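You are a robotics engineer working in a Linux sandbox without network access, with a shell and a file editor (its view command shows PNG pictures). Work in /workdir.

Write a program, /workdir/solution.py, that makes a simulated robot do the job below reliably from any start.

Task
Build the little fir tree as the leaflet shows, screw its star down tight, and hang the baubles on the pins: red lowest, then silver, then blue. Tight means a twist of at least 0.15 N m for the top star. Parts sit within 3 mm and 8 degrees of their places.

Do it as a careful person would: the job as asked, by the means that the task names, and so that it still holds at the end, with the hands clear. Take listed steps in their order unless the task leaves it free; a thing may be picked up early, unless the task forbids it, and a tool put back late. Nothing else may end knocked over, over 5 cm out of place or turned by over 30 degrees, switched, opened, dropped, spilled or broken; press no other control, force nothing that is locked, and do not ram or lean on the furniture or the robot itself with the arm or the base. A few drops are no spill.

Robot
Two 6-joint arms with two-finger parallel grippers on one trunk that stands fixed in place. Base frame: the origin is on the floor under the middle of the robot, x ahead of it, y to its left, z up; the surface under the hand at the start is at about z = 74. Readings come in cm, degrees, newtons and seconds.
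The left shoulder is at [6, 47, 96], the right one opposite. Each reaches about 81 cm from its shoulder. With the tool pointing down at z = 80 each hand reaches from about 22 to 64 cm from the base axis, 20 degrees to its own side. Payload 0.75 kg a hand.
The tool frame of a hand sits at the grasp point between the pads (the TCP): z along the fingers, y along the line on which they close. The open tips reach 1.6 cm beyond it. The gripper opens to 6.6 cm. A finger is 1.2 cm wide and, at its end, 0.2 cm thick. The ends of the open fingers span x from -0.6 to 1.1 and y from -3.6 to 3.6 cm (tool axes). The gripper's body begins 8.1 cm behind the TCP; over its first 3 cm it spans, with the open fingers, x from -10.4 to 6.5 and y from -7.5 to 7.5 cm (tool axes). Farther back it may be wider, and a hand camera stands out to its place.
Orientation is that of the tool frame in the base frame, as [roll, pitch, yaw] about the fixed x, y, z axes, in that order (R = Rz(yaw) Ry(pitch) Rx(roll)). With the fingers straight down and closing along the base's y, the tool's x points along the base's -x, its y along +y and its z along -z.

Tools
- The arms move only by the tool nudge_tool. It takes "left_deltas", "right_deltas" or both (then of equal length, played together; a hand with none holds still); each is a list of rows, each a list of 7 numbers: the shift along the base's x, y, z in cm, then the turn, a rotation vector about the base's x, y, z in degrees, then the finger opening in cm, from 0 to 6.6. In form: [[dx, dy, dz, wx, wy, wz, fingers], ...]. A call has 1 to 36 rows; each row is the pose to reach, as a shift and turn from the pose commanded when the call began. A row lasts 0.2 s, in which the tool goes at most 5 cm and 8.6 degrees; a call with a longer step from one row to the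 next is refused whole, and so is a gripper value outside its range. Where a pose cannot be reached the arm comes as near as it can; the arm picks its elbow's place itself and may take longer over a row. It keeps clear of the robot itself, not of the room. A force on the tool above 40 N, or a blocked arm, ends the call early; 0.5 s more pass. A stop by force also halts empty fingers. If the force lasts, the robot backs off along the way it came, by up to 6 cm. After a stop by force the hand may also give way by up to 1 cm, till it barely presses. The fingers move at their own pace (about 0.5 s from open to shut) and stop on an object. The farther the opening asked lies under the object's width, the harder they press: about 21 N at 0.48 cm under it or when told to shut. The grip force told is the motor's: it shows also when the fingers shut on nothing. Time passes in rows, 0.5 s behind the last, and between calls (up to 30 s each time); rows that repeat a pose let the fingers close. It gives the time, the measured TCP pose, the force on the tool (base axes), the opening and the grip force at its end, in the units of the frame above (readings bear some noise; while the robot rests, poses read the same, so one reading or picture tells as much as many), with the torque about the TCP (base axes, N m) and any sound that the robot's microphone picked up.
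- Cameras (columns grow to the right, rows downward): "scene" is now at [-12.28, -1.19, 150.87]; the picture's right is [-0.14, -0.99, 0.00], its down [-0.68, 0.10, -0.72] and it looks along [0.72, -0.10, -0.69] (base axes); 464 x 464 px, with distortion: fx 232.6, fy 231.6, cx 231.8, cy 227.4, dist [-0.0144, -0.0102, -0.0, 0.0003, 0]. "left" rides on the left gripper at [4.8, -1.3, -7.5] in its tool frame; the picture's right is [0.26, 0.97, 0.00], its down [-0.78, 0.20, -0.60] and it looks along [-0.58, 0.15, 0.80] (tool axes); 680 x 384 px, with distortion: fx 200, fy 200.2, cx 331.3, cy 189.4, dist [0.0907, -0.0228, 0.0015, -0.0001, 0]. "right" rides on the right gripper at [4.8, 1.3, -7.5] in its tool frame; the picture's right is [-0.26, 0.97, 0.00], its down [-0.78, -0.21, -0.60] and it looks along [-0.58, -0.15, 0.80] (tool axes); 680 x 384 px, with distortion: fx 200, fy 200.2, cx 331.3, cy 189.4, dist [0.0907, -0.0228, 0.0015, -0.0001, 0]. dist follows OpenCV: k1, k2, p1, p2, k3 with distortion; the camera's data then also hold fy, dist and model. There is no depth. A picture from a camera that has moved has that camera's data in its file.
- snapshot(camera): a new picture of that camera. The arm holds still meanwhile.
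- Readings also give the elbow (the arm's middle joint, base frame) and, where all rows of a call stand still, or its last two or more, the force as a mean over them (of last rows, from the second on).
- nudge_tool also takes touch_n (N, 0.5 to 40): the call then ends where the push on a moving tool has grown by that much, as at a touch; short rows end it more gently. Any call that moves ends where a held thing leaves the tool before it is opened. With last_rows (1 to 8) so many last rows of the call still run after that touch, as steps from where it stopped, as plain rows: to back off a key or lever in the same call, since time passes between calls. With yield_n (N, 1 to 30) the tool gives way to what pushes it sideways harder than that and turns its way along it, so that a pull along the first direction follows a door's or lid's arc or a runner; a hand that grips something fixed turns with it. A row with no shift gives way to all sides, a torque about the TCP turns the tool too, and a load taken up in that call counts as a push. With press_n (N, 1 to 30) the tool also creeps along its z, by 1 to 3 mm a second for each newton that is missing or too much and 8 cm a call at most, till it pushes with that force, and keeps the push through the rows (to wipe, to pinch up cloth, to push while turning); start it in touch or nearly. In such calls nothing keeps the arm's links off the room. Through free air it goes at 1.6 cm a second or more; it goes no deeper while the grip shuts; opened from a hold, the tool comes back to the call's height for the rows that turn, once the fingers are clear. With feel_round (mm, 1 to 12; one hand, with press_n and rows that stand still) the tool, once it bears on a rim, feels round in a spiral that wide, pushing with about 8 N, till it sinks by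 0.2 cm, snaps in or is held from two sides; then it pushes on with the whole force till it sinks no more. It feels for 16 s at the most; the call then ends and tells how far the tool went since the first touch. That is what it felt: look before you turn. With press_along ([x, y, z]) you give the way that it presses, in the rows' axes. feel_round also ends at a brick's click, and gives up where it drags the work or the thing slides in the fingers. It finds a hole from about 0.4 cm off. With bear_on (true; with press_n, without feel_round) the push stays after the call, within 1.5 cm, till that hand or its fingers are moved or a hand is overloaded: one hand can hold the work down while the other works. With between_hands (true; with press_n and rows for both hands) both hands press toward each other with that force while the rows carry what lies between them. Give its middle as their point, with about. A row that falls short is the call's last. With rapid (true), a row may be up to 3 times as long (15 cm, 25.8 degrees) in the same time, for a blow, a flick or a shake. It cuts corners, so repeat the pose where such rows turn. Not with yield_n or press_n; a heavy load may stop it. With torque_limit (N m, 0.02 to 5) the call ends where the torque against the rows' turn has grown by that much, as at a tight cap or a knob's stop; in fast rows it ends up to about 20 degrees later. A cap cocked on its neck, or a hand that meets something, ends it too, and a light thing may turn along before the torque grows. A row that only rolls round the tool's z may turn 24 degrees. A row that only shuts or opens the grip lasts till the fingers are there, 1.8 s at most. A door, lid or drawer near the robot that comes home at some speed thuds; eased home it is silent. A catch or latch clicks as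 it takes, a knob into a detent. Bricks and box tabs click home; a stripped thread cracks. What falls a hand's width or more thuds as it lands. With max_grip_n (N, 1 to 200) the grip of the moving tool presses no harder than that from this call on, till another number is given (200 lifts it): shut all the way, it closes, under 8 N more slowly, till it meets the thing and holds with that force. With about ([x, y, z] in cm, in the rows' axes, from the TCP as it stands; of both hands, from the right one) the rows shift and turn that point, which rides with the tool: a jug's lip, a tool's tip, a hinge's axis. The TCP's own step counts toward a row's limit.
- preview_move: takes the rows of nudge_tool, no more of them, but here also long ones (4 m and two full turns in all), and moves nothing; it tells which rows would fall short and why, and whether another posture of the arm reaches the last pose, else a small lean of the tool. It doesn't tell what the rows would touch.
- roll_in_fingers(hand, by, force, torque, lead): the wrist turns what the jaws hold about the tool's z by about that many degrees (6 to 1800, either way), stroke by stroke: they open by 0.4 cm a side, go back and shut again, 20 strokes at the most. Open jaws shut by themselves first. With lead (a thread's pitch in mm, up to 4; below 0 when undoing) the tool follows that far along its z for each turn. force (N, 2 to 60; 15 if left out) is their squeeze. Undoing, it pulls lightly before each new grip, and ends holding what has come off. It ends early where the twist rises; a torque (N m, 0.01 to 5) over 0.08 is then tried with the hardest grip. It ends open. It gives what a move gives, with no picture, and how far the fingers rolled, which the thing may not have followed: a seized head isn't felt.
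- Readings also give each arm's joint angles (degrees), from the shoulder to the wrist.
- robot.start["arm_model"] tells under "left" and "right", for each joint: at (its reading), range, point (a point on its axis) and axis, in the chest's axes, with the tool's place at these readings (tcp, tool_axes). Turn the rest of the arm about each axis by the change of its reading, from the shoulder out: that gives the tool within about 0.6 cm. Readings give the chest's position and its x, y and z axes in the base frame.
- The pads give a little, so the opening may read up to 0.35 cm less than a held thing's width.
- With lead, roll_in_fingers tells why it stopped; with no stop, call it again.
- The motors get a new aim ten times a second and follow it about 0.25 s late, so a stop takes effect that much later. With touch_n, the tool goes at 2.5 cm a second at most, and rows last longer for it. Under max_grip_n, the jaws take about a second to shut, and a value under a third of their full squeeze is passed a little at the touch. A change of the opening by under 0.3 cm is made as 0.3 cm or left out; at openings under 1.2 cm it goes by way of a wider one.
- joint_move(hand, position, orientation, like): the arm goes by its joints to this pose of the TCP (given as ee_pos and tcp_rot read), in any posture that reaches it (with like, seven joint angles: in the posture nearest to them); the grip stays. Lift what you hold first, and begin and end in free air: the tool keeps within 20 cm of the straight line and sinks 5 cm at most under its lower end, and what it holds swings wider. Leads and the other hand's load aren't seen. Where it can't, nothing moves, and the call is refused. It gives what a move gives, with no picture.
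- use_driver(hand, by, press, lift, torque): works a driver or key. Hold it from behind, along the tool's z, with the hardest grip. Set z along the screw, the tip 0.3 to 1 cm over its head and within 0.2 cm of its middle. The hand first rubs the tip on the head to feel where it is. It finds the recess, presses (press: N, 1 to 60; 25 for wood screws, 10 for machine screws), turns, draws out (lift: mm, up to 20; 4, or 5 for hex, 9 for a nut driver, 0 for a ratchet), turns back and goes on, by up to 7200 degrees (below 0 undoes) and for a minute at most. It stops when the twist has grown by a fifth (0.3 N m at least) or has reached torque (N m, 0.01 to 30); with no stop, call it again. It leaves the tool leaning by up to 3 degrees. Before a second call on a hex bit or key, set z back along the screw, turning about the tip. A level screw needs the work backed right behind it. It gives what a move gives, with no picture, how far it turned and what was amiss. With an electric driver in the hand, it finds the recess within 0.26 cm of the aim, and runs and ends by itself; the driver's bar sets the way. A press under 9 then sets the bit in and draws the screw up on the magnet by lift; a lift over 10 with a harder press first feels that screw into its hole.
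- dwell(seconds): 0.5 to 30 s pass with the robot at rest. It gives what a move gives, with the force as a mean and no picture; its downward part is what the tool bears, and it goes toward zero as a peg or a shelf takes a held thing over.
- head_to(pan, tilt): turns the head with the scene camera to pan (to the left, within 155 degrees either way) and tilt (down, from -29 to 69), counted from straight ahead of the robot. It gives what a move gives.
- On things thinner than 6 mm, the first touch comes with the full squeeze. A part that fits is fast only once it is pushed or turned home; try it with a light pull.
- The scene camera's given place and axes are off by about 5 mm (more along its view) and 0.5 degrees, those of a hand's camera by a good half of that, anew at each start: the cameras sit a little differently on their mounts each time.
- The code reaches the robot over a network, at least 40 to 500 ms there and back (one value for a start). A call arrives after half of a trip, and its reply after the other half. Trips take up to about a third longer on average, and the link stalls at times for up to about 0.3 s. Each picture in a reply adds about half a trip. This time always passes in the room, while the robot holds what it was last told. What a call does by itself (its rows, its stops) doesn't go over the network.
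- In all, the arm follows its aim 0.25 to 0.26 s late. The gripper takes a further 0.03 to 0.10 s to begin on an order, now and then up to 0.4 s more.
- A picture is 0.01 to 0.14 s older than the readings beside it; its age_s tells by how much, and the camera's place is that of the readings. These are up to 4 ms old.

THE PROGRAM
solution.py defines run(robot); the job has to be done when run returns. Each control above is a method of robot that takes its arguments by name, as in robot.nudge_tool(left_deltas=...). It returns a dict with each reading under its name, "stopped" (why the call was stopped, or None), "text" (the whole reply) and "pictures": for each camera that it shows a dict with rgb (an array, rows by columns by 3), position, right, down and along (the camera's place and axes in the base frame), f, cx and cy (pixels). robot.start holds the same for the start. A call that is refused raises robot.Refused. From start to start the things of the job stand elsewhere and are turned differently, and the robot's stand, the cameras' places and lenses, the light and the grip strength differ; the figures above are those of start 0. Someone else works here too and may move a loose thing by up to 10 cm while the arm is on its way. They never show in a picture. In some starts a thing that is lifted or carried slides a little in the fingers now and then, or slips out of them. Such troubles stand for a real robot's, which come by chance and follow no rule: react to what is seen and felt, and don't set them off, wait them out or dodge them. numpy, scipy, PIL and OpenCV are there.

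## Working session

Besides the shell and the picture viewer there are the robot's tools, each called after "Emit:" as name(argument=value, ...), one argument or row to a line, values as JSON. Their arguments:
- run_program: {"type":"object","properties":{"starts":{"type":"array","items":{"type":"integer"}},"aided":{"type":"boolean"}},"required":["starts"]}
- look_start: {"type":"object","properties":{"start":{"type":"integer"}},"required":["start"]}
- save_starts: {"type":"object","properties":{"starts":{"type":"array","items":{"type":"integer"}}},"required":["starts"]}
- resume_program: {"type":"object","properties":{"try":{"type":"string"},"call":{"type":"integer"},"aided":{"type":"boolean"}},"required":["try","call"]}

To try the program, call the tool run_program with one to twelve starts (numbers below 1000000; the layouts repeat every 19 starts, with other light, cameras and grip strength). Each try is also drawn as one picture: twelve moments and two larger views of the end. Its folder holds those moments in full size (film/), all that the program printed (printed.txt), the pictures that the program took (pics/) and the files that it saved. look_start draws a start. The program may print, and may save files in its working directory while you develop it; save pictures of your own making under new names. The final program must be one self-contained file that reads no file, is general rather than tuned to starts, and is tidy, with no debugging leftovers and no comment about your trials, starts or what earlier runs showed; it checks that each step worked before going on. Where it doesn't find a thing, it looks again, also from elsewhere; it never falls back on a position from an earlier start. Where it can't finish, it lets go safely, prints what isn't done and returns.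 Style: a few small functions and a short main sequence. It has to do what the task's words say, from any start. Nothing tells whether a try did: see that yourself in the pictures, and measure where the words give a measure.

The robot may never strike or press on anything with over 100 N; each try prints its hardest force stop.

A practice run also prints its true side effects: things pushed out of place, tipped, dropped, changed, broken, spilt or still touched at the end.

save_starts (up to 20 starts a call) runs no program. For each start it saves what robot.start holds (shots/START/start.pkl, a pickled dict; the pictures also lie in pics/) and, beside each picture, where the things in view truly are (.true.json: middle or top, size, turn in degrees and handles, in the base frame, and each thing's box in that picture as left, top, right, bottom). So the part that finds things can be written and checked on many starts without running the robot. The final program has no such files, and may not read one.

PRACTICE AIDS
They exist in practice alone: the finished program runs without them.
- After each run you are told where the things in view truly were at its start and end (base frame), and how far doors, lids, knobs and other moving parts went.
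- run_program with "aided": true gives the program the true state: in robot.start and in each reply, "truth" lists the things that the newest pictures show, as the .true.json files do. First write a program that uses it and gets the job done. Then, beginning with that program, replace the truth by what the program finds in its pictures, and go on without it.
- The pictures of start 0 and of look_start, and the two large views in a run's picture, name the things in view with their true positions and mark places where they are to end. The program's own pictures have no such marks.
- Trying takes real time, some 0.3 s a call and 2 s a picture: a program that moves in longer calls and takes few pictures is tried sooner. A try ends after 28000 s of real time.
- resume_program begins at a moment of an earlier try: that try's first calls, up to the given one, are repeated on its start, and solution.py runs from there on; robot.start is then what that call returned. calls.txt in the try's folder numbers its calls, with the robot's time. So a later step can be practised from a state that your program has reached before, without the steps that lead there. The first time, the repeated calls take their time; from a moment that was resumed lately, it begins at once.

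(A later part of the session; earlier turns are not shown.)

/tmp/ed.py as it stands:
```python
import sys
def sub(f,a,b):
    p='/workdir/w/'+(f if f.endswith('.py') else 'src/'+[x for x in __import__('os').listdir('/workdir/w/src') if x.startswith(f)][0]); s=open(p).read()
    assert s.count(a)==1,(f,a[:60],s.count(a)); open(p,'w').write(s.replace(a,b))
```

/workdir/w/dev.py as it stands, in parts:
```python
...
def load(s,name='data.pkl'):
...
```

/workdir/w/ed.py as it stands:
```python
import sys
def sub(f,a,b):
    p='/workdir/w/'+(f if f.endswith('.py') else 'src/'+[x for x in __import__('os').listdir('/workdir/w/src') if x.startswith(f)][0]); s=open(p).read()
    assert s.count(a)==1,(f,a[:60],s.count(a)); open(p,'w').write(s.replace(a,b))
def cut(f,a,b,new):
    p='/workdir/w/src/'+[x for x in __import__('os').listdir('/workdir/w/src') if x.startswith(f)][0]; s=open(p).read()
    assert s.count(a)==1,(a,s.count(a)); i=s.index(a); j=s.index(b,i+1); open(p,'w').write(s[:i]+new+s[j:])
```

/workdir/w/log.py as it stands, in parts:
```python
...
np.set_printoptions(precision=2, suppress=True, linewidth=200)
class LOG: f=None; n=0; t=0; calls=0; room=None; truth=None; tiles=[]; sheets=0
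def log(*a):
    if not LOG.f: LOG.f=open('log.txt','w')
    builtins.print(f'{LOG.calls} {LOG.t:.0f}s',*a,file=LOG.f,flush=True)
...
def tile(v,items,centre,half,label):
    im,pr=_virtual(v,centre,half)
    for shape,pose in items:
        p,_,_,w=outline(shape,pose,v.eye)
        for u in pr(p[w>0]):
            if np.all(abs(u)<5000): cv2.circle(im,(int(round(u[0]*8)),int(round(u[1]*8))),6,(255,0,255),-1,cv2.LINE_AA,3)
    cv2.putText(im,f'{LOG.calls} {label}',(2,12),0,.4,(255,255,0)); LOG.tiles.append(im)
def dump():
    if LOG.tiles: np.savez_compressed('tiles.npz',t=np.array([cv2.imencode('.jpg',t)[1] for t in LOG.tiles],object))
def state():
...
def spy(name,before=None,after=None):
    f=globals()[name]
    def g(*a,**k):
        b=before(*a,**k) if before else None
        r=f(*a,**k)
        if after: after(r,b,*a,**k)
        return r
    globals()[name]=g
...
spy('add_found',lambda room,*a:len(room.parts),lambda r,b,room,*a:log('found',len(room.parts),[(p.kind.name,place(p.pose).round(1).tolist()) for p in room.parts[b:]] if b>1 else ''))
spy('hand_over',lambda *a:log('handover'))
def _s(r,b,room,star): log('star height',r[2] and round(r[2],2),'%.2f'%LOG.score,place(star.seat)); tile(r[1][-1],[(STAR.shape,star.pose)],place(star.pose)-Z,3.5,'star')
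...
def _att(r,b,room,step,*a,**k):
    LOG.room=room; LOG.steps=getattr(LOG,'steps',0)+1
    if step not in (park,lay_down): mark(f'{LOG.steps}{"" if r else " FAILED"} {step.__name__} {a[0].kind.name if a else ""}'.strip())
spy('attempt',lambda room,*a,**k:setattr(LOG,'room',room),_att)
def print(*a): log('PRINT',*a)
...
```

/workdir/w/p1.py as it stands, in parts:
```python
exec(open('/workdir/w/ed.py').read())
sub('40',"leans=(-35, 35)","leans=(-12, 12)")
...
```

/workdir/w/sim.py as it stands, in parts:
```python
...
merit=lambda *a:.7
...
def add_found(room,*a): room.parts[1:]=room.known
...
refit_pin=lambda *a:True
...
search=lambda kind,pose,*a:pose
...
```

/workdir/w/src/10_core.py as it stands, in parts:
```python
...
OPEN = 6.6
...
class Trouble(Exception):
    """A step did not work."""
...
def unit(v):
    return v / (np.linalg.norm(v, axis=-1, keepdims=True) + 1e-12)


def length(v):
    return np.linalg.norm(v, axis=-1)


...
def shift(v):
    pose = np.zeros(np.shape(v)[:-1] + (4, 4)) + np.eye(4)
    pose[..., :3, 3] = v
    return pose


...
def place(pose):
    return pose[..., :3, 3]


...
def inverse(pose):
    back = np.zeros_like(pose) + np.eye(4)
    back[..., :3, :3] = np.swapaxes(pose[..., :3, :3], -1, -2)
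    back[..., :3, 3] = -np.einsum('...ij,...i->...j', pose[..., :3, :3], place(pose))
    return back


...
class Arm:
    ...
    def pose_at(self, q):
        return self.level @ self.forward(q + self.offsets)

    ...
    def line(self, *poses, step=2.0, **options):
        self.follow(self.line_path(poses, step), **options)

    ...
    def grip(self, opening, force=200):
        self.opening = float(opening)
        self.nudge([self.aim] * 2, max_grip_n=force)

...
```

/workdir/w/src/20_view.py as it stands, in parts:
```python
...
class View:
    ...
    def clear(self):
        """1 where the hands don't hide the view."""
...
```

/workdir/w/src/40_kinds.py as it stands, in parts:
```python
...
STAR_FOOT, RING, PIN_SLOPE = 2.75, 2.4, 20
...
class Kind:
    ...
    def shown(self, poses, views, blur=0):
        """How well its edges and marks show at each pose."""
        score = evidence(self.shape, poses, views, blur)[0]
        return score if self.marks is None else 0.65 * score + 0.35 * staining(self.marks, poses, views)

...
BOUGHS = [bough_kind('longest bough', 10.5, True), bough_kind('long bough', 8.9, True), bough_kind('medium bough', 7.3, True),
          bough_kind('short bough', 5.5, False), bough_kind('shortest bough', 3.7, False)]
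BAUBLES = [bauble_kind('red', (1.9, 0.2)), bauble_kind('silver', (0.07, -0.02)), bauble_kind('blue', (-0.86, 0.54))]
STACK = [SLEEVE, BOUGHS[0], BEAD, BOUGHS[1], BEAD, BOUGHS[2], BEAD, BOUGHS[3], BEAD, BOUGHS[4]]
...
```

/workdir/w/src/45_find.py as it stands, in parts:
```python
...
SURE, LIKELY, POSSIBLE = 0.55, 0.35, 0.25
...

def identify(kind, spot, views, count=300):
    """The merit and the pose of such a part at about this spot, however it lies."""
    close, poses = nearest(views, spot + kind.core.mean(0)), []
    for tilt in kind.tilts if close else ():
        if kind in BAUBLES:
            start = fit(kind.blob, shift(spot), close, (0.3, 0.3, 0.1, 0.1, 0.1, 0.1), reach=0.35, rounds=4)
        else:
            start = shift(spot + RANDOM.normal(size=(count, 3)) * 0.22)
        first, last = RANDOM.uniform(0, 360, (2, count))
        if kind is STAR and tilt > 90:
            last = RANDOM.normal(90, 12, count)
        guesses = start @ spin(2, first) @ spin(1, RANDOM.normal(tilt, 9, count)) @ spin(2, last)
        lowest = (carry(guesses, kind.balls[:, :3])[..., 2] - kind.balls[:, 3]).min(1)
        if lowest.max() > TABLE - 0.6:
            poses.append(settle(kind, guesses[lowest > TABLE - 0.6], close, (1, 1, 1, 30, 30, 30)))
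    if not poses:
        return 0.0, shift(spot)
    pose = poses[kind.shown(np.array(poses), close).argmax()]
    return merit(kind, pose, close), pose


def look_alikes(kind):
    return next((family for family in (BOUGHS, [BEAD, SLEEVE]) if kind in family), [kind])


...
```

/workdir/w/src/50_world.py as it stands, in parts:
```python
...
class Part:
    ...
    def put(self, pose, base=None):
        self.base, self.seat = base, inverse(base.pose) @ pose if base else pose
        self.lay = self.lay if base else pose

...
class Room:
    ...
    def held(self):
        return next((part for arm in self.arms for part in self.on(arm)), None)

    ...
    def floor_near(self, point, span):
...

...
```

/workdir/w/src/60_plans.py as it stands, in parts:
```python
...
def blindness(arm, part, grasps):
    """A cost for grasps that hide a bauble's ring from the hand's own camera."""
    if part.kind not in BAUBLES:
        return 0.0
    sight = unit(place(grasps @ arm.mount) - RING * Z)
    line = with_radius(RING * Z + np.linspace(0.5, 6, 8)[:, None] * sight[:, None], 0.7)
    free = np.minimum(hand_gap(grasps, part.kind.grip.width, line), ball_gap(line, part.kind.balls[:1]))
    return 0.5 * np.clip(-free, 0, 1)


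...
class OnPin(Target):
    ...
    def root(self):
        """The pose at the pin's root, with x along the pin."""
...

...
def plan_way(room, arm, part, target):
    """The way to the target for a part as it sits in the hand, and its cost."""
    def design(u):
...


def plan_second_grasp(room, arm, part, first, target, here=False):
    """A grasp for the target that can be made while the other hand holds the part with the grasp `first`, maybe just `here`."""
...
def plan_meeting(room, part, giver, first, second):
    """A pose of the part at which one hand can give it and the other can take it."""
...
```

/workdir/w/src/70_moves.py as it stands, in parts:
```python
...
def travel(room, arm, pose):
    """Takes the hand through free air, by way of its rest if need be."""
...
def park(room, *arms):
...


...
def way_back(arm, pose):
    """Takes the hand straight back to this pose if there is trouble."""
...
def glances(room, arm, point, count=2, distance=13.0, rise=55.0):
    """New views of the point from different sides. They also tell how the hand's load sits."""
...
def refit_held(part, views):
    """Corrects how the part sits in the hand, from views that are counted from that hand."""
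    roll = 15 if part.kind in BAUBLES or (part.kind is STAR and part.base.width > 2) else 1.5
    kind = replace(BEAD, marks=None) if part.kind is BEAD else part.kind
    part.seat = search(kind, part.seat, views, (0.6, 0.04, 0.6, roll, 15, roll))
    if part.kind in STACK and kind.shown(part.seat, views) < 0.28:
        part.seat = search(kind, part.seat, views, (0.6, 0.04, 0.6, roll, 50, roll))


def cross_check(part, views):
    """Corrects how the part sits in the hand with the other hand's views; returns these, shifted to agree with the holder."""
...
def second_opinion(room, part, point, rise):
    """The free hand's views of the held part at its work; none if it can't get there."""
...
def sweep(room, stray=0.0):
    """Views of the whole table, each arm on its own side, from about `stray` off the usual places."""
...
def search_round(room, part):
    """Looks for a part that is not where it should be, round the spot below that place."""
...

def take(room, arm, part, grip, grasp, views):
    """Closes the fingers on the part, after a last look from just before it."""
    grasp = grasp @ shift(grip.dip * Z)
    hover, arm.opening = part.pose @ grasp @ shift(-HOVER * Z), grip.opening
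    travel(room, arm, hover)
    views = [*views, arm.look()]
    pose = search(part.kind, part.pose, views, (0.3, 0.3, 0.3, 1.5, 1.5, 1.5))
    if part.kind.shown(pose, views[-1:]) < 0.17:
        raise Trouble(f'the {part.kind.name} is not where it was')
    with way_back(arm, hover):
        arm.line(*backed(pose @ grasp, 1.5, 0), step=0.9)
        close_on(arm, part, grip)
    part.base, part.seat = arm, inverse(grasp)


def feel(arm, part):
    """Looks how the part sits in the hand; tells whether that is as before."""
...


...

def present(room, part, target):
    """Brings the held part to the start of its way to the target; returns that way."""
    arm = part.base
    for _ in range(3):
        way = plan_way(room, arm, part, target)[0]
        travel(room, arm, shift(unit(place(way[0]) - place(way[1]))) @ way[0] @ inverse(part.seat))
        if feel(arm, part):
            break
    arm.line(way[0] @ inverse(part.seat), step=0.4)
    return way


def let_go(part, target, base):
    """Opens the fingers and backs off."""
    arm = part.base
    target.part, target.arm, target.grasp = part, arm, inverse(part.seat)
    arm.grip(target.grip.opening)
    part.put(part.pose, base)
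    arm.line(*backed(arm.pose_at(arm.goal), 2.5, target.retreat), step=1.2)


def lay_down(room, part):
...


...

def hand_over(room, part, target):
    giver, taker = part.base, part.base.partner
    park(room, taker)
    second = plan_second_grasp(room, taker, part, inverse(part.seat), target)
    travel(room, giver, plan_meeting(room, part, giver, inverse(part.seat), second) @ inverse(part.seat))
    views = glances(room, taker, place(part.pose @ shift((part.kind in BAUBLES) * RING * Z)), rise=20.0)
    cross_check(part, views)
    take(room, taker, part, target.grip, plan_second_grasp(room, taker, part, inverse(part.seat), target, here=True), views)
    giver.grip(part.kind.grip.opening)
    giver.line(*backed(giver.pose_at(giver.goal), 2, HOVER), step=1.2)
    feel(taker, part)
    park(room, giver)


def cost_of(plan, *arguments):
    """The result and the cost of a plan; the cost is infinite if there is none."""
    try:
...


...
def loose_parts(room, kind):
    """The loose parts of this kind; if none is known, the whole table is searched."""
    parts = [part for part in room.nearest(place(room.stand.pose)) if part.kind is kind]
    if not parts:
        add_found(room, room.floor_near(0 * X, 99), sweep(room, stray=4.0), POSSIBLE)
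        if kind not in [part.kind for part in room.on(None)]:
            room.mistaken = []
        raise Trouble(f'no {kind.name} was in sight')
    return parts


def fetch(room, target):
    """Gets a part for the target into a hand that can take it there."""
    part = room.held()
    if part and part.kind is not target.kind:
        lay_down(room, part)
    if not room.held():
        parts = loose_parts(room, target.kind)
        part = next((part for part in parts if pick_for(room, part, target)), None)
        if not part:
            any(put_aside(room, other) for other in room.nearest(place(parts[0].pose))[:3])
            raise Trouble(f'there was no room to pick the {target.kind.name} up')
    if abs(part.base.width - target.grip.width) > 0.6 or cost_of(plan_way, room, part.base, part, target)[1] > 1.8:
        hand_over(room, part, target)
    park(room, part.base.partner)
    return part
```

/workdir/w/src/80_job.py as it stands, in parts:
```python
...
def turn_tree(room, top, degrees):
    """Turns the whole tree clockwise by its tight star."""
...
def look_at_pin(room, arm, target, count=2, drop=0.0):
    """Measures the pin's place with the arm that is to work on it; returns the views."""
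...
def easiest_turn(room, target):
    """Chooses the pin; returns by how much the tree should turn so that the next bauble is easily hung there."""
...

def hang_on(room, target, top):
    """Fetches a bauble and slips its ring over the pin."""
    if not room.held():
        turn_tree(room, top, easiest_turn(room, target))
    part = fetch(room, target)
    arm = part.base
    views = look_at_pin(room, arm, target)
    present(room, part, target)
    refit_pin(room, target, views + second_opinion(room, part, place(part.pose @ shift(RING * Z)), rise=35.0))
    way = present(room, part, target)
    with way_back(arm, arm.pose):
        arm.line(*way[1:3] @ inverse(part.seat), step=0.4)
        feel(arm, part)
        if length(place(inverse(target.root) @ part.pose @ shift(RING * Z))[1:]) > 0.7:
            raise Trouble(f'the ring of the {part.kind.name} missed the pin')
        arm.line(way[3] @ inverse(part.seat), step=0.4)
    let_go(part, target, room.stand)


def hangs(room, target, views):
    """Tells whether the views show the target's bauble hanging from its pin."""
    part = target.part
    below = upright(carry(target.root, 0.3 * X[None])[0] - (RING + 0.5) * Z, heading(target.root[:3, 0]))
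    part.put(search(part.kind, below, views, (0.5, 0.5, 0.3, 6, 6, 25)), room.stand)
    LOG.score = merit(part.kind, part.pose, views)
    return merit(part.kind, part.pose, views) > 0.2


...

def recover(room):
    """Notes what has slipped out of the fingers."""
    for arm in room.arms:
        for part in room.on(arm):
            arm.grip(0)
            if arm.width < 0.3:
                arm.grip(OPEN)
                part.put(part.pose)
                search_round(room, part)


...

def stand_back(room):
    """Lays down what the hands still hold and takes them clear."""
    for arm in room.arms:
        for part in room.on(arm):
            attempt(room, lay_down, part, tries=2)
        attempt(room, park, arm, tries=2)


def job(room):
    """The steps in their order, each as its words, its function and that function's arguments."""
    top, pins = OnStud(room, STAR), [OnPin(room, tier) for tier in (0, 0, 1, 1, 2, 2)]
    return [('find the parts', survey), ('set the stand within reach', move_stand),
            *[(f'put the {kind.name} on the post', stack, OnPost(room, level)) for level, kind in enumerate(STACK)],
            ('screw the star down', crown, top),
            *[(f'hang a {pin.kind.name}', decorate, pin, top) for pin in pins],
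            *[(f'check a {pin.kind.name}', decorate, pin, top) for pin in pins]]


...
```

View /workdir/w/a.png

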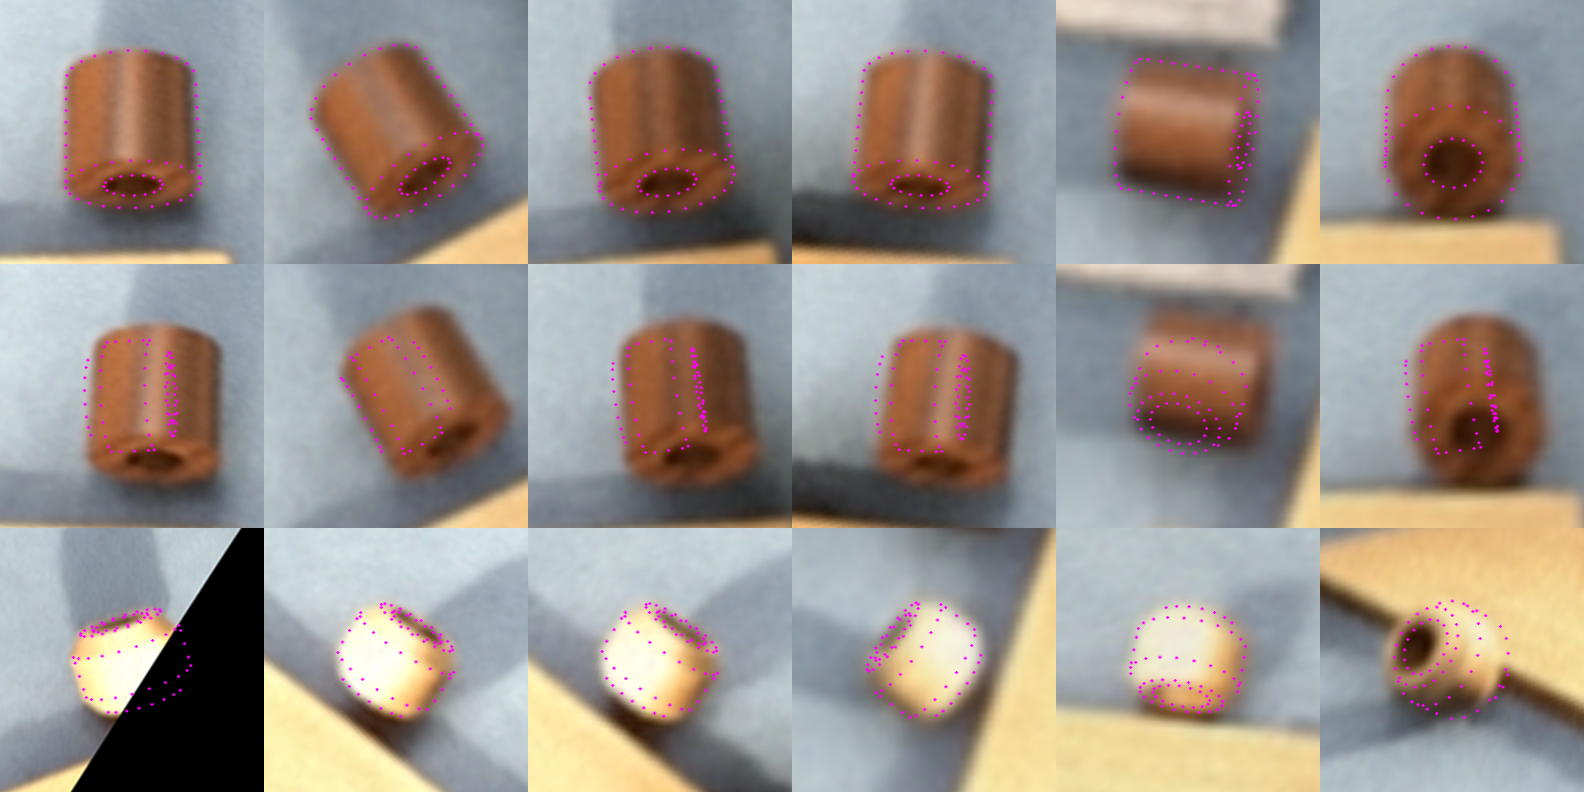

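```bash
cd /workdir; export OMP_NUM_THREADS=1 OPENBLAS_NUM_THREADS=1; cat > w/tl.py <<'E'
"tl.py run:firstcall:lastcall ... -> w/a.png (tiles by call number, read from the log order)"
import sys,numpy as np,cv2,re
T=[]
for a in sys.argv[1:]:
    d,lo,hi=a.split(':'); t=list(np.load(f'/workdir/runs/{d}/tiles.npz',allow_pickle=True)['t'])
    calls=[]; last=2; nv=2
    L=[l.split() for l in open(f'/workdir/runs/{d}/log.txt') if re.match(r'\d+ \d+s',l)]
    try: calls=list(np.load(f'/workdir/runs/{d}/tiles.npz',allow_pickle=True)['c'])
    except KeyError:
        cross=False
        for k,l in enumerate(L):
            w=l[2]; n={'refit':1,'held':1,'tree':1,'height':1,'hangs':1,'star':1,'cross':2}.get(w,0)
            if w=='bough':
                n=4 if L[k-1][2]=='cross' or (L[k-1][2]=='hangs' and L[k-1][3]=='False' and L[k+1][2]=='hangs') else 2
            calls+=[int(l[0])]*n
        print(len(calls),len(t))
    T+=[x for x,c in zip(t,calls) if int(lo)<=c<=int(hi)]
T=[cv2.imdecode(np.asarray(t,np.uint8),1) for t in T]; c=min(8,len(T)); W=np.zeros((200*((len(T)+c-1)//c),200*c,3),np.uint8)
for k,t in enumerate(T): W[200*(k//c):200*(k//c)+200,200*(k%c):200*(k%c)+200]=t
cv2.imwrite('/workdir/w/a.png',W[...,::-1]); print(len(T))
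E
python - <<'E'
exec(open('/workdir/w/ed.py').read())
sub('log.py',"LOG.tiles.append(im)","LOG.tiles.append(im); LOG.tc.append(LOG.calls)")
sub('log.py',"tiles=[];","tiles=[]; tc=[];")
sub('log.py',"np.savez_compressed('tiles.npz',","np.savez_compressed('tiles.npz',c=LOG.tc,")
E
python w/tl.py 026_start51:389:405 026_start53:668:704 026_start53:972:998; awk '($1>=660 && $1<=716)||($1>=965 && $1<=1000)' runs/026_start53/log.txt | cut -c1-150
```

```text
75 75
297 297
297 297
42
662 1440s refit silver bauble True 0.58 [ 51.01 -18.1   76.17] [ 0.    0.06  0.07 -0.31  2.04  0.84]
662 1440s plan silver bauble right cost 0.50 pitch 58
666 1451s closed silver bauble right 2.42 [0.13 0.11 0.01]
668 1452s held silver bauble 1 0.48 [ 0.11  0.01 -0.06 -0.14 -0.44 -2.79]
668 1452s way cost 0.02
672 1460s held silver bauble 2 0.45 [ 0.02  0.01  0.    0.22  0.41 -1.44]
672 1460s bough True 0.65 [ 0.26  0.01 -0.08  0.01 -0.01 -4.39]
672 1460s way cost 0.01
674 1464s held silver bauble 1 0.50 [-0.04  0.    0.1  -0.89  4.13  0.52]
680 1476s held silver bauble 3 0.44 [ 0.22 -0.01  0.12 -0.22 -3.46  2.66]
680 1476s cross [ 0.03  0.12 -0.08] 0.49
681 1484s bough True 0.67 [-0.24  0.49  0.04 -0.    0.    4.33]
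681 1484s way cost 0.05
683 1487s held silver bauble 1 0.58 [ -0.23   0.01  -0.2  -13.1   14.11 -16.92]
683 1487s way cost 0.05
685 1489s held silver bauble 1 0.41 [-0.01  0.    0.02  1.77 -2.27  0.24]
688 1493s held silver bauble 1 0.48 [ 0.01 -0.    0.01 -1.07  3.4   0.43]
689 1495s let go silver bauble right lag [-0.12  0.17  0.04] f [ 0.   1.6 -0.6] [ 0.74 -0.21 -0.22]
695 1510s bough True 0.74 [ 0.12 -0.45  0.02 -0.01  0.02 -2.7 ]
695 1510s hangs False 0.08 [-0.12  0.13 -0.01]
704 1533s bough True 0.73 [ 0.03 -0.    0.03  0.01 -0.01  0.42]
704 1533s hangs False 0.02 [ 0.14 -0.01 -0.49]
715 1563s found 18 [('silver bauble', [25.0, -0.1, 75.3])]
715 1563s PRINT the silver bauble does not hang on its pin
715 1563s plan silver bauble right cost 2.17 pitch 42
965 2269s refit blue bauble True 0.45 [ 24.78 -33.24  75.31] [ 0.03  0.07 -0.02 -2.55 -2.63  2.23]
965 2269s plan blue bauble right cost 1.29 pitch 59
969 2280s closed blue bauble right 2.3 [0.13 0.07 0.01]
971 2281s held blue bauble 1 0.47 [-0.9  -0.02 -0.24 14.98 -8.83  0.5 ]
971 2281s way cost 0.84
975 2292s held blue bauble 2 0.62 [-0.2   0.01  0.3  -8.88 12.25  8.71]
975 2292s bough True 0.72 [-0.02  0.    0.07 -0.    0.   -1.22]
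975 2292s way cost 0.63
978 2303s held blue bauble 1 0.44 [-0.05  0.    0.08  0.98 -2.01  1.19]
984 2312s held blue bauble 3 0.33 [-0.01  0.   -0.03 -2.08  1.9   4.  ]
984 2312s cross [ 0.01  0.21 -0.12] 0.27
985 2317s bough True 0.56 [-0.01  0.   -0.   -0.   -0.    0.03]
985 2317s way cost 0.59
987 2319s held blue bauble 1 0.50 [-0.06  0.01  0.15  2.37 -0.01  0.31]
990 2323s held blue bauble 1 0.49 [ 0.01 -0.01 -0.02 -1.02  0.18  3.89]
991 2324s let go blue bauble right lag [-0.03  0.07 -0.19] f [ 0.5  1.4 -3.1] [ 0.6  -0.09 -0.45]
998 2340s bough True 0.78 [ 0.03 -0.01 -0.03  0.   -0.    0.01]
998 2340s hangs False 0.03 [-0.14 -0.    0.16]
```

View /workdir/w/a.png

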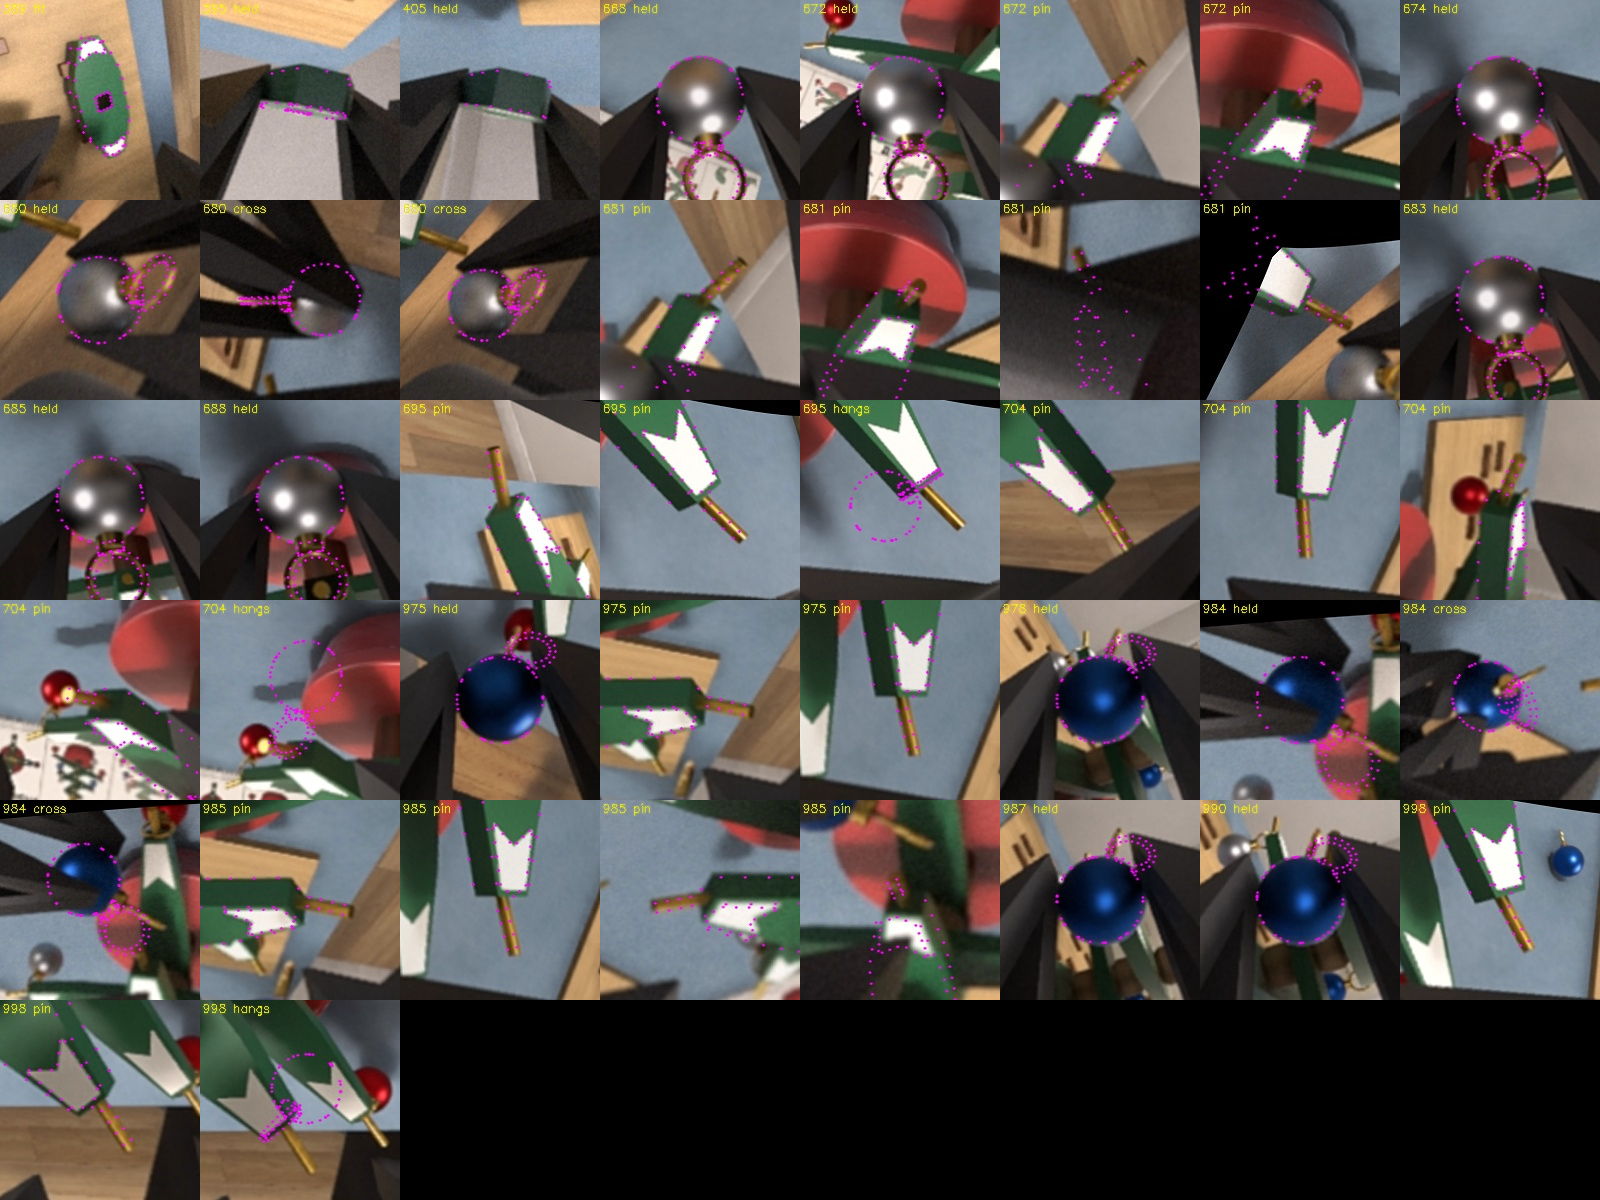

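```bash
cd /workdir; export OMP_NUM_THREADS=1 OPENBLAS_NUM_THREADS=1; awk '($1>=266 && $1<=315)' runs/026_start54/log.txt | cut -c1-150; awk '($1>=234 && $1<=285)' runs/026_start55/log.txt | cut -c1-150; awk '($1>=380 && $1<=420)' runs/026_start52/log.txt | cut -c1-150; python w/tl.py 026_start54:272:297 026_start55:240:268 026_start52:384:405
```

```text
269 592s refit medium bough True 0.65 [36.9  23.6  76.08] [-0.04 -0.03 -0.03  0.22 -2.21 -0.17]
269 592s refit shortest bough True 0.71 [31.43 23.75 76.09] [ 0.01 -0.02  0.01  0.24 -0.68 -0.06]
269 592s plan medium bough left cost 0.50 pitch 40
273 605s closed medium bough left 2.91 [ 0.03 -0.02 -0.03]
275 607s held medium bough 1 0.62 [ 0.05  0.02 -0.08  0.16  0.79  0.05]
275 607s way cost 0.11
279 613s held medium bough 2 0.55 [-0.07 -0.06  0.04 -0.39  0.08 -0.36]
279 613s tree True [0.57 0.57 0.56] [35.63  3.88 73.97] -30.2 [-0.05  0.01 -0.   -0.18]
279 613s way cost 0.10
282 628s held medium bough 1 0.59 [ 0.04  0.03 -0.02  0.22 -0.18  0.21]
287 642s   WIGGLES 2 True 16.968736878830484 [0.4  0.54 0.26]
290 648s PRINT the medium bough does not go onto the post
291 650s way cost 0.11
295 657s held medium bough 2 0.68 [ 0.07  0.02 -0.14  0.24 -2.41  0.08]
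295 657s tree True [0.59 0.59 0.59] [36.12  4.38 73.95] -30.2 [ 0.49  0.5  -0.02  0.08]
295 657s way cost 0.12
297 661s held medium bough 1 0.59 [-0.01  0.01  0.02  0.01  0.06  0.09]
303 671s let go medium bough left lag [-0.    0.04 -0.05] f [ 1.3 -1.3  0.4] 
309 687s height 0.0 0.43 [ 0.08 -0.05  0.   -0.01  0.17  0.14]
309 687s MARK 8 stack medium bough cpu 91
314 700s refit bead True 0.75 [ 58.73 -42.7   75.64] [-0.01 -0.01 -0.01  0.08 -0.18 -0.  ]
314 700s plan bead right cost 0.70 pitch 75
235 523s refit bead True 0.75 [ 35.79 -22.12  75.73] [-0.    0.05  0.    1.75  0.96 -0.01]
235 523s plan bead right cost 0.69 pitch 71
239 530s closed bead right 2.38 [0.22 0.09 0.02]
241 532s held bead 1 0.55 [-0.06  0.   -0.13 -0.03 -3.39  0.01]
241 532s way cost 0.13
245 539s held bead 2 0.53 [ 0.03 -0.01 -0.02 -0.18  4.74  0.07]
245 539s tree True [0.6  0.6  0.59] [36.48  4.41 73.91] -29.1 [ 0.18 -0.18 -0.15  0.22]
245 539s way cost 0.11
247 545s held bead 1 0.54 [ 0.22 -0.01 -0.35 -0.28 -1.5   0.1 ]
247 545s way cost 0.22
249 547s held bead 1 0.52 [ 0.06 -0.01 -0.08 -0.21  0.16  0.07]
252 555s   WIGGLES 1 True 18.506645328362815 [-0.03 -0.04  0.1 ]
257 572s   WIGGLES 4 True 16.90664532836282 [ 0.45 -0.29  0.02]
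261 580s PRINT the bead does not go onto the post
262 581s way cost 0.28
266 586s held bead 2 0.66 [-0.14 -0.01 -0.07 -0.24  0.81  0.09]
266 586s tree True [0.34 0.34 0.6 ] [37.08  4.34 73.96] -20.8 [ 0.6  -0.06  0.05  8.26]
266 586s way cost 0.34
268 592s held bead 1 0.62 [-0.13  0.    0.12  0.01 -0.02 -0.  ]
275 603s let go bead right lag [-0.04 -0.09 -0.3 ] f [3.5 6.1 0.3] 
281 613s height 0.04 0.64 [  0.02  -0.05   0.04   0.66  -0.15 121.53]
281 613s MARK 7 stack bead cpu 90
384 812s refit bead True 0.74 [ 59.07 -32.27  75.73] [ 0.02  0.    0.02 -0.23 -0.55  0.  ]
384 812s refit silver bauble False 0.00 [ 53.56 -32.75  76.09] [0. 0. 0. 0. 0. 0.]
384 812s plan bead right cost 0.66 pitch 81
388 821s closed bead right 2.35 [0.02 0.15 0.01]
390 822s held bead 1 0.51 [-0.03  0.01  0.25  0.12 -0.47 -0.02]
390 822s way cost 0.03
394 828s held bead 2 0.59 [-0.05  0.01  0.03  0.25 -1.32 -0.03]
394 828s tree True [0.61 0.61 0.61] [35.52  4.04 73.96] -29.4 [-0.08 -0.05  0.    0.11]
394 828s PRINT no room to place the bead
395 833s handover
403 858s held bead 3 0.66 [-0.01  0.01 -0.    0.25  1.63 -0.04]
403 858s cross [-0.1   0.27  0.01] 0.69
405 863s PRINT the bead is not where it was
406 865s way cost 0.03
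412 882s held bead 2 0.47 [-0.01 -0.   -0.22 -0.1   0.09  0.02]
412 882s tree True [0.54 0.54 0.54] [35.53  4.06 73.95] -29.3 [ 0.02  0.02 -0.01  0.11]
412 882s way cost 0.09
414 887s held bead 1 0.58 [ 0.14  0.01  0.08  0.11 -0.54 -0.02]
419 893s let go bead right lag [-0.01  0.01  0.22] f [-1.  -3.1 -1.4] 
230 230
226 226
236 236
23
```

View /workdir/w/a.png

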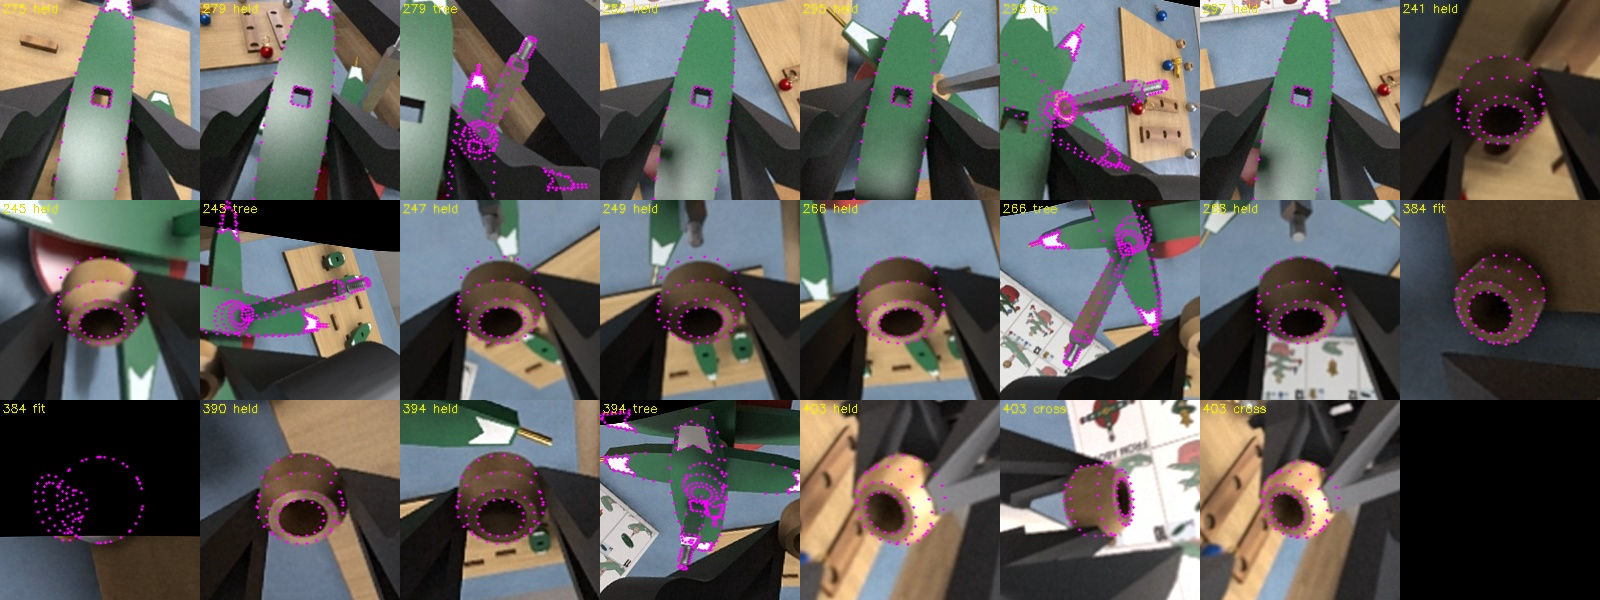

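```bash
cd /workdir; export OMP_NUM_THREADS=1 OPENBLAS_NUM_THREADS=1; cp -r w/src w/src_026; cat > w/p1.py <<'E'
exec(open('/workdir/w/ed.py').read())
# second pass of identify
sub('45',"def identify(kind, spot, views, count=300):","def identify(kind, spot, views, count=300, again=True):")
sub('45','''    pose = poses[kind.shown(np.array(poses), close).argmax()]
    return merit(kind, pose, close), pose
''','''    pose = poses[kind.shown(np.array(poses), close).argmax()]
    guess = merit(kind, pose, close), pose
    if again and POSSIBLE < guess[0] < SURE:
        return max(guess, identify(kind, place(pose), views, again=False), key=lambda guess: guess[0])
    return guess
''')
# edge-on boughs
sub('60','''    """A cost for grasps that hide a bauble's ring from the hand's own camera."""
    if part.kind not in BAUBLES:
''','''    """A cost for grasps that show the hand's own camera a bough edge-on, or hide a bauble's ring from it."""
    if part.kind in BOUGHS:
        return np.maximum(0.5 - np.abs(unit(place(grasps @ arm.mount))[:, 2]), 0)
    if part.kind not in BAUBLES:
''')
# wide ring search
sub('70','''    if part.kind in STACK and kind.shown(part.seat, views) < 0.28:
        part.seat = search(kind, part.seat, views, (0.6, 0.04, 0.6, roll, 50, roll))
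''','''    if part.kind in STACK and kind.shown(part.seat, views) < 0.28:
        part.seat = search(kind, part.seat, views, (0.6, 0.04, 0.6, roll, 50, roll))
    if part.kind in BAUBLES and len(views) > 2:
        part.seat = search(kind, part.seat, views, (0.1, 0.04, 0.1, 50, 50, 50))
''')
# pick: look again after a miss
sub('70','''    take(room, arm, part, grip, grasp, views)
    arm.line(shift(5 * Z)''','''    try:
        take(room, arm, part, grip, grasp, views)
    except Trouble:
        search_round(room, part)
        raise
    arm.line(shift(5 * Z)''')
cut('70',"def present(","def let_go(",'''def approach(room, part, target):
    """Brings the held part to the start of its way to the target; returns that way."""
    arm, way = part.base, plan_way(room, part.base, part, target)[0]
    travel(room, arm, shift(unit(place(way[0]) - place(way[1]))) @ way[0] @ inverse(part.seat))
    return way


def present(room, part, target):
    """Approaches the target until the part is seen to sit still in the hand; returns the way there."""
    for _ in range(3):
        way = approach(room, part, target)
        if feel(part.base, part):
            break
    part.base.line(way[0] @ inverse(part.seat), step=0.4)
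    return way


''')
cut('70',"def hand_over(","    views = glances(room, taker,",'''def hand_over(room, part, target):
    """Passes the part to the other hand; tells whether there was a way to."""
    giver, taker, first = part.base, part.base.partner, inverse(part.seat)
    park(room, taker)
    try:
        meeting = plan_meeting(room, part, giver, first, plan_second_grasp(room, taker, part, first, target))
    except Trouble:
        return False
    travel(room, giver, meeting @ first)
''')
sub('70','''    feel(taker, part)
    park(room, giver)
''','''    feel(taker, part)
    return True
''')
sub('70','''    if abs(part.base.width - target.grip.width) > 0.6 or cost_of(plan_way, room, part.base, part, target)[1] > 1.8:
        hand_over(room, part, target)
''','''    suits = abs(part.base.width - target.grip.width) < 0.6
    cost = cost_of(plan_way, room, part.base, part, target)[1] if suits else np.inf
    if cost > 1.8 and not hand_over(room, part, target) and cost == np.inf:
        raise Trouble(f'the {part.kind.name} sits badly in the hand')
''')
sub('70','''        add_found(room, room.floor_near(0 * X, 99), sweep(room, stray=4.0), POSSIBLE)
''','''        views = sweep(room, stray=4.0)
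        room.parts = [part for part in room.parts if part.base or part.kind not in look_alikes(kind)]
        add_found(room, room.floor_near(0 * X, 99), views, POSSIBLE)
''')
cut('80',"def hang_on(","def hangs(",'''def check_ring(room, part, target, views):
    """Measures ring and pin with the free hand's camera; returns the ring's place counted from the pin's root."""
    views = views + second_opinion(room, part, place(part.pose @ shift(RING * Z)), rise=35.0)
    if views:
        refit_pin(room, target, views)
    return place(inverse(target.root) @ part.pose @ shift(RING * Z))


def hang_on(room, target, top):
    """Fetches a bauble and slips its ring over the pin."""
    if not room.held():
        turn_tree(room, top, easiest_turn(room, target))
    part = fetch(room, target)
    arm = part.base
    views = look_at_pin(room, arm, target)
    present(room, part, target)
    check_ring(room, part, target, views)
    way = approach(room, part, target)
    with way_back(arm, arm.pose):
        arm.line(*way[:3] @ inverse(part.seat), step=0.4)
        ring = check_ring(room, part, target, [])
        if ring[0] > 1.3 or length(ring[1:]) > 0.7:
            raise Trouble(f'the ring of the {part.kind.name} missed the pin')
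        arm.line(way[3] @ inverse(way[2]) @ arm.pose_at(arm.goal), step=0.4)
    let_go(part, target, room.stand)


''')
cut('80',"def recover(","def job(",'''def recover(room, afresh):
    """Searches for what has slipped out of the fingers; to start afresh, lays down what they still hold."""
    part = room.held()
    if part:
        part.base.grip(0)
        if part.base.width < 0.3:
            part.base.grip(OPEN)
            part.put(part.pose)
            search_round(room, part)
        elif afresh:
            lay_down(room, part)


def attempt(room, step, *arguments, tries=12):
    """Does a step of the job, again if need be; tells whether it worked."""
    for failures in range(tries):
        try:
            if failures:
                recover(room, afresh=failures % 3 == 0)
            step(room, *arguments)
            return True
        except (Trouble, ValueError, room.robot.Refused) as trouble:
            print(trouble)
    return False


def stand_back(room):
    """Lays down what the hands still hold and takes them clear."""
    recover(room, afresh=True)
    park(room, *room.arms)


''')
sub('80',"    stand_back(room)\n    print(","    attempt(room, stand_back, tries=3)\n    print(")
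sub('log.py',"if step not in (park,lay_down):","if step is not stand_back:")
sub('log.py',"spy('hand_over',","spy('check_ring',None,lambda r,b,*a:log('ring',r))\nspy('hand_over',")
E
python w/p1.py; cat w/simall.sh; sed -n 1,200p w/sim.py
```

```text
#!/bin/bash
export OMP_NUM_THREADS=1 OPENBLAS_NUM_THREADS=1; cd /workdir
for s in "$@"; do rm -rf /tmp/s$s; done
echo "$@" | tr ' ' '\n' | xargs -P2 -I{} python w/sim.py {} >/dev/null
for s in "$@"; do echo "== $s: handovers $(grep -c handover /tmp/s$s/log.txt) $(grep MARK /tmp/s$s/log.txt | tail -1 | cut -d' ' -f1,2,4-)"; grep "PRINT\|Error" /tmp/s$s/log.txt | grep -v "is built" | cut -c1-110 | head -4; done
"kinematic dry run of solution.py (no pictures): catches coding errors"
import sys,pickle,os; os.makedirs('/tmp/s'+sys.argv[1],exist_ok=True); os.chdir('/tmp/s'+sys.argv[1]); exec(compile(open('/workdir/solution.py').read(),'solution.py','exec')); exec(open('/workdir/w/db.py').read())
s=int(sys.argv[1]); ST=pickle.load(open(f'/workdir/shots/{s}/start.pkl','rb'))
class Rob:
    Refused=type('Refused',(Exception,),{})
    def __init__(s): s.start=ST; s.r=dict(ST); s.r['stopped']=None; s.r['text']=''; s.T={}; s.t=0
    def pose(s,side):
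        if side not in s.T: T=shift(ST[side+'_ee_pos']); T[:3,:3]=Rotation.from_euler('xyz',ST[side+'_tcp_rot'],degrees=True).as_matrix(); s.T[side]=T
        return s.T[side]
    def set(s,side,T):
        s.T[side]=T; a=LOG.room.arms[side=='right']; q=a.backward(T); T=a.forward(2*q-a.command(q,np.zeros(6)))
        s.r[side+'_ee_pos']=place(T).tolist(); s.r[side+'_tcp_rot']=Rotation.from_matrix(T[:3,:3]).as_euler('xyz',degrees=True).tolist(); s.r['time']=s.t; return dict(s.r)
    def joint_move(s,hand,position,orientation,like):
        T=shift(position); T[:3,:3]=Rotation.from_euler('xyz',orientation,degrees=True).as_matrix(); s.t+=1.5; return s.set(hand,T)
    def nudge_tool(s,left_deltas=None,right_deltas=None,**k):
        side='left' if left_deltas else 'right'; rows=left_deltas or right_deltas; s.t+=.2*len(rows)+.8; s.r[side+'_grip_width']=rows[-1][6] or s.r[side+'_grip_width']-(1.3 if s.r[side+'_grip_width']!=getattr(s,'w'+side,0) else 0)
        if not rows[-1][6]: setattr(s,'w'+side,s.r[side+'_grip_width'])
        return s.set(side,moved(s.pose(side),rows[-1][:6]))
    def snapshot(s,camera):
        if camera=='scene': return ST
        a=LOG.room.arms[camera=='right']; p=dict(ST['pictures'][camera]); T=a.reading@a.given_mount; s.t+=.4
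        p.update(position=place(T),right=T[:3,0],down=T[:3,1],along=T[:3,2]); return dict(s.r,pictures={camera:p})
fit=lambda shape,pose,*a,**k:pose
settle=lambda kind,poses,*a:poses[0]
merit=lambda *a:.7
calibrate=lambda *a:0
Arm.command=lambda s,q,t:q
def map_furniture(room,views):
    k=known_room(room.robot,s); LOG.room=room; room.steps,room.solids,room.front=k.steps,k.solids,k.front; room.known=k.parts[1:]
def add_found(room,*a): room.parts[1:]=room.known
_ev=evidence
evidence=lambda shape,poses,views,blur=0:(_ev(shape,poses,views,blur)[0]*0+.7,1)
refit_tree=lambda *a:True
refit_held=lambda *a:True
tile=lambda *a:0
spot_pot=lambda room,f=spot_pot:place(room.stand.pose) if getattr(LOG,"steps",0) else f(room)
best_of=lambda shape,poses,*a:poses.reshape(-1,4,4)[length(poses.reshape(-1,4,4)-LOG.room.stand.pose).sum(-1).argmin()]
screw=lambda *a:0
refit_pin=lambda *a:True
LOG.score=0
search=lambda kind,pose,*a:pose
staining=lambda sp,poses,v:.7
run(Rob())
```

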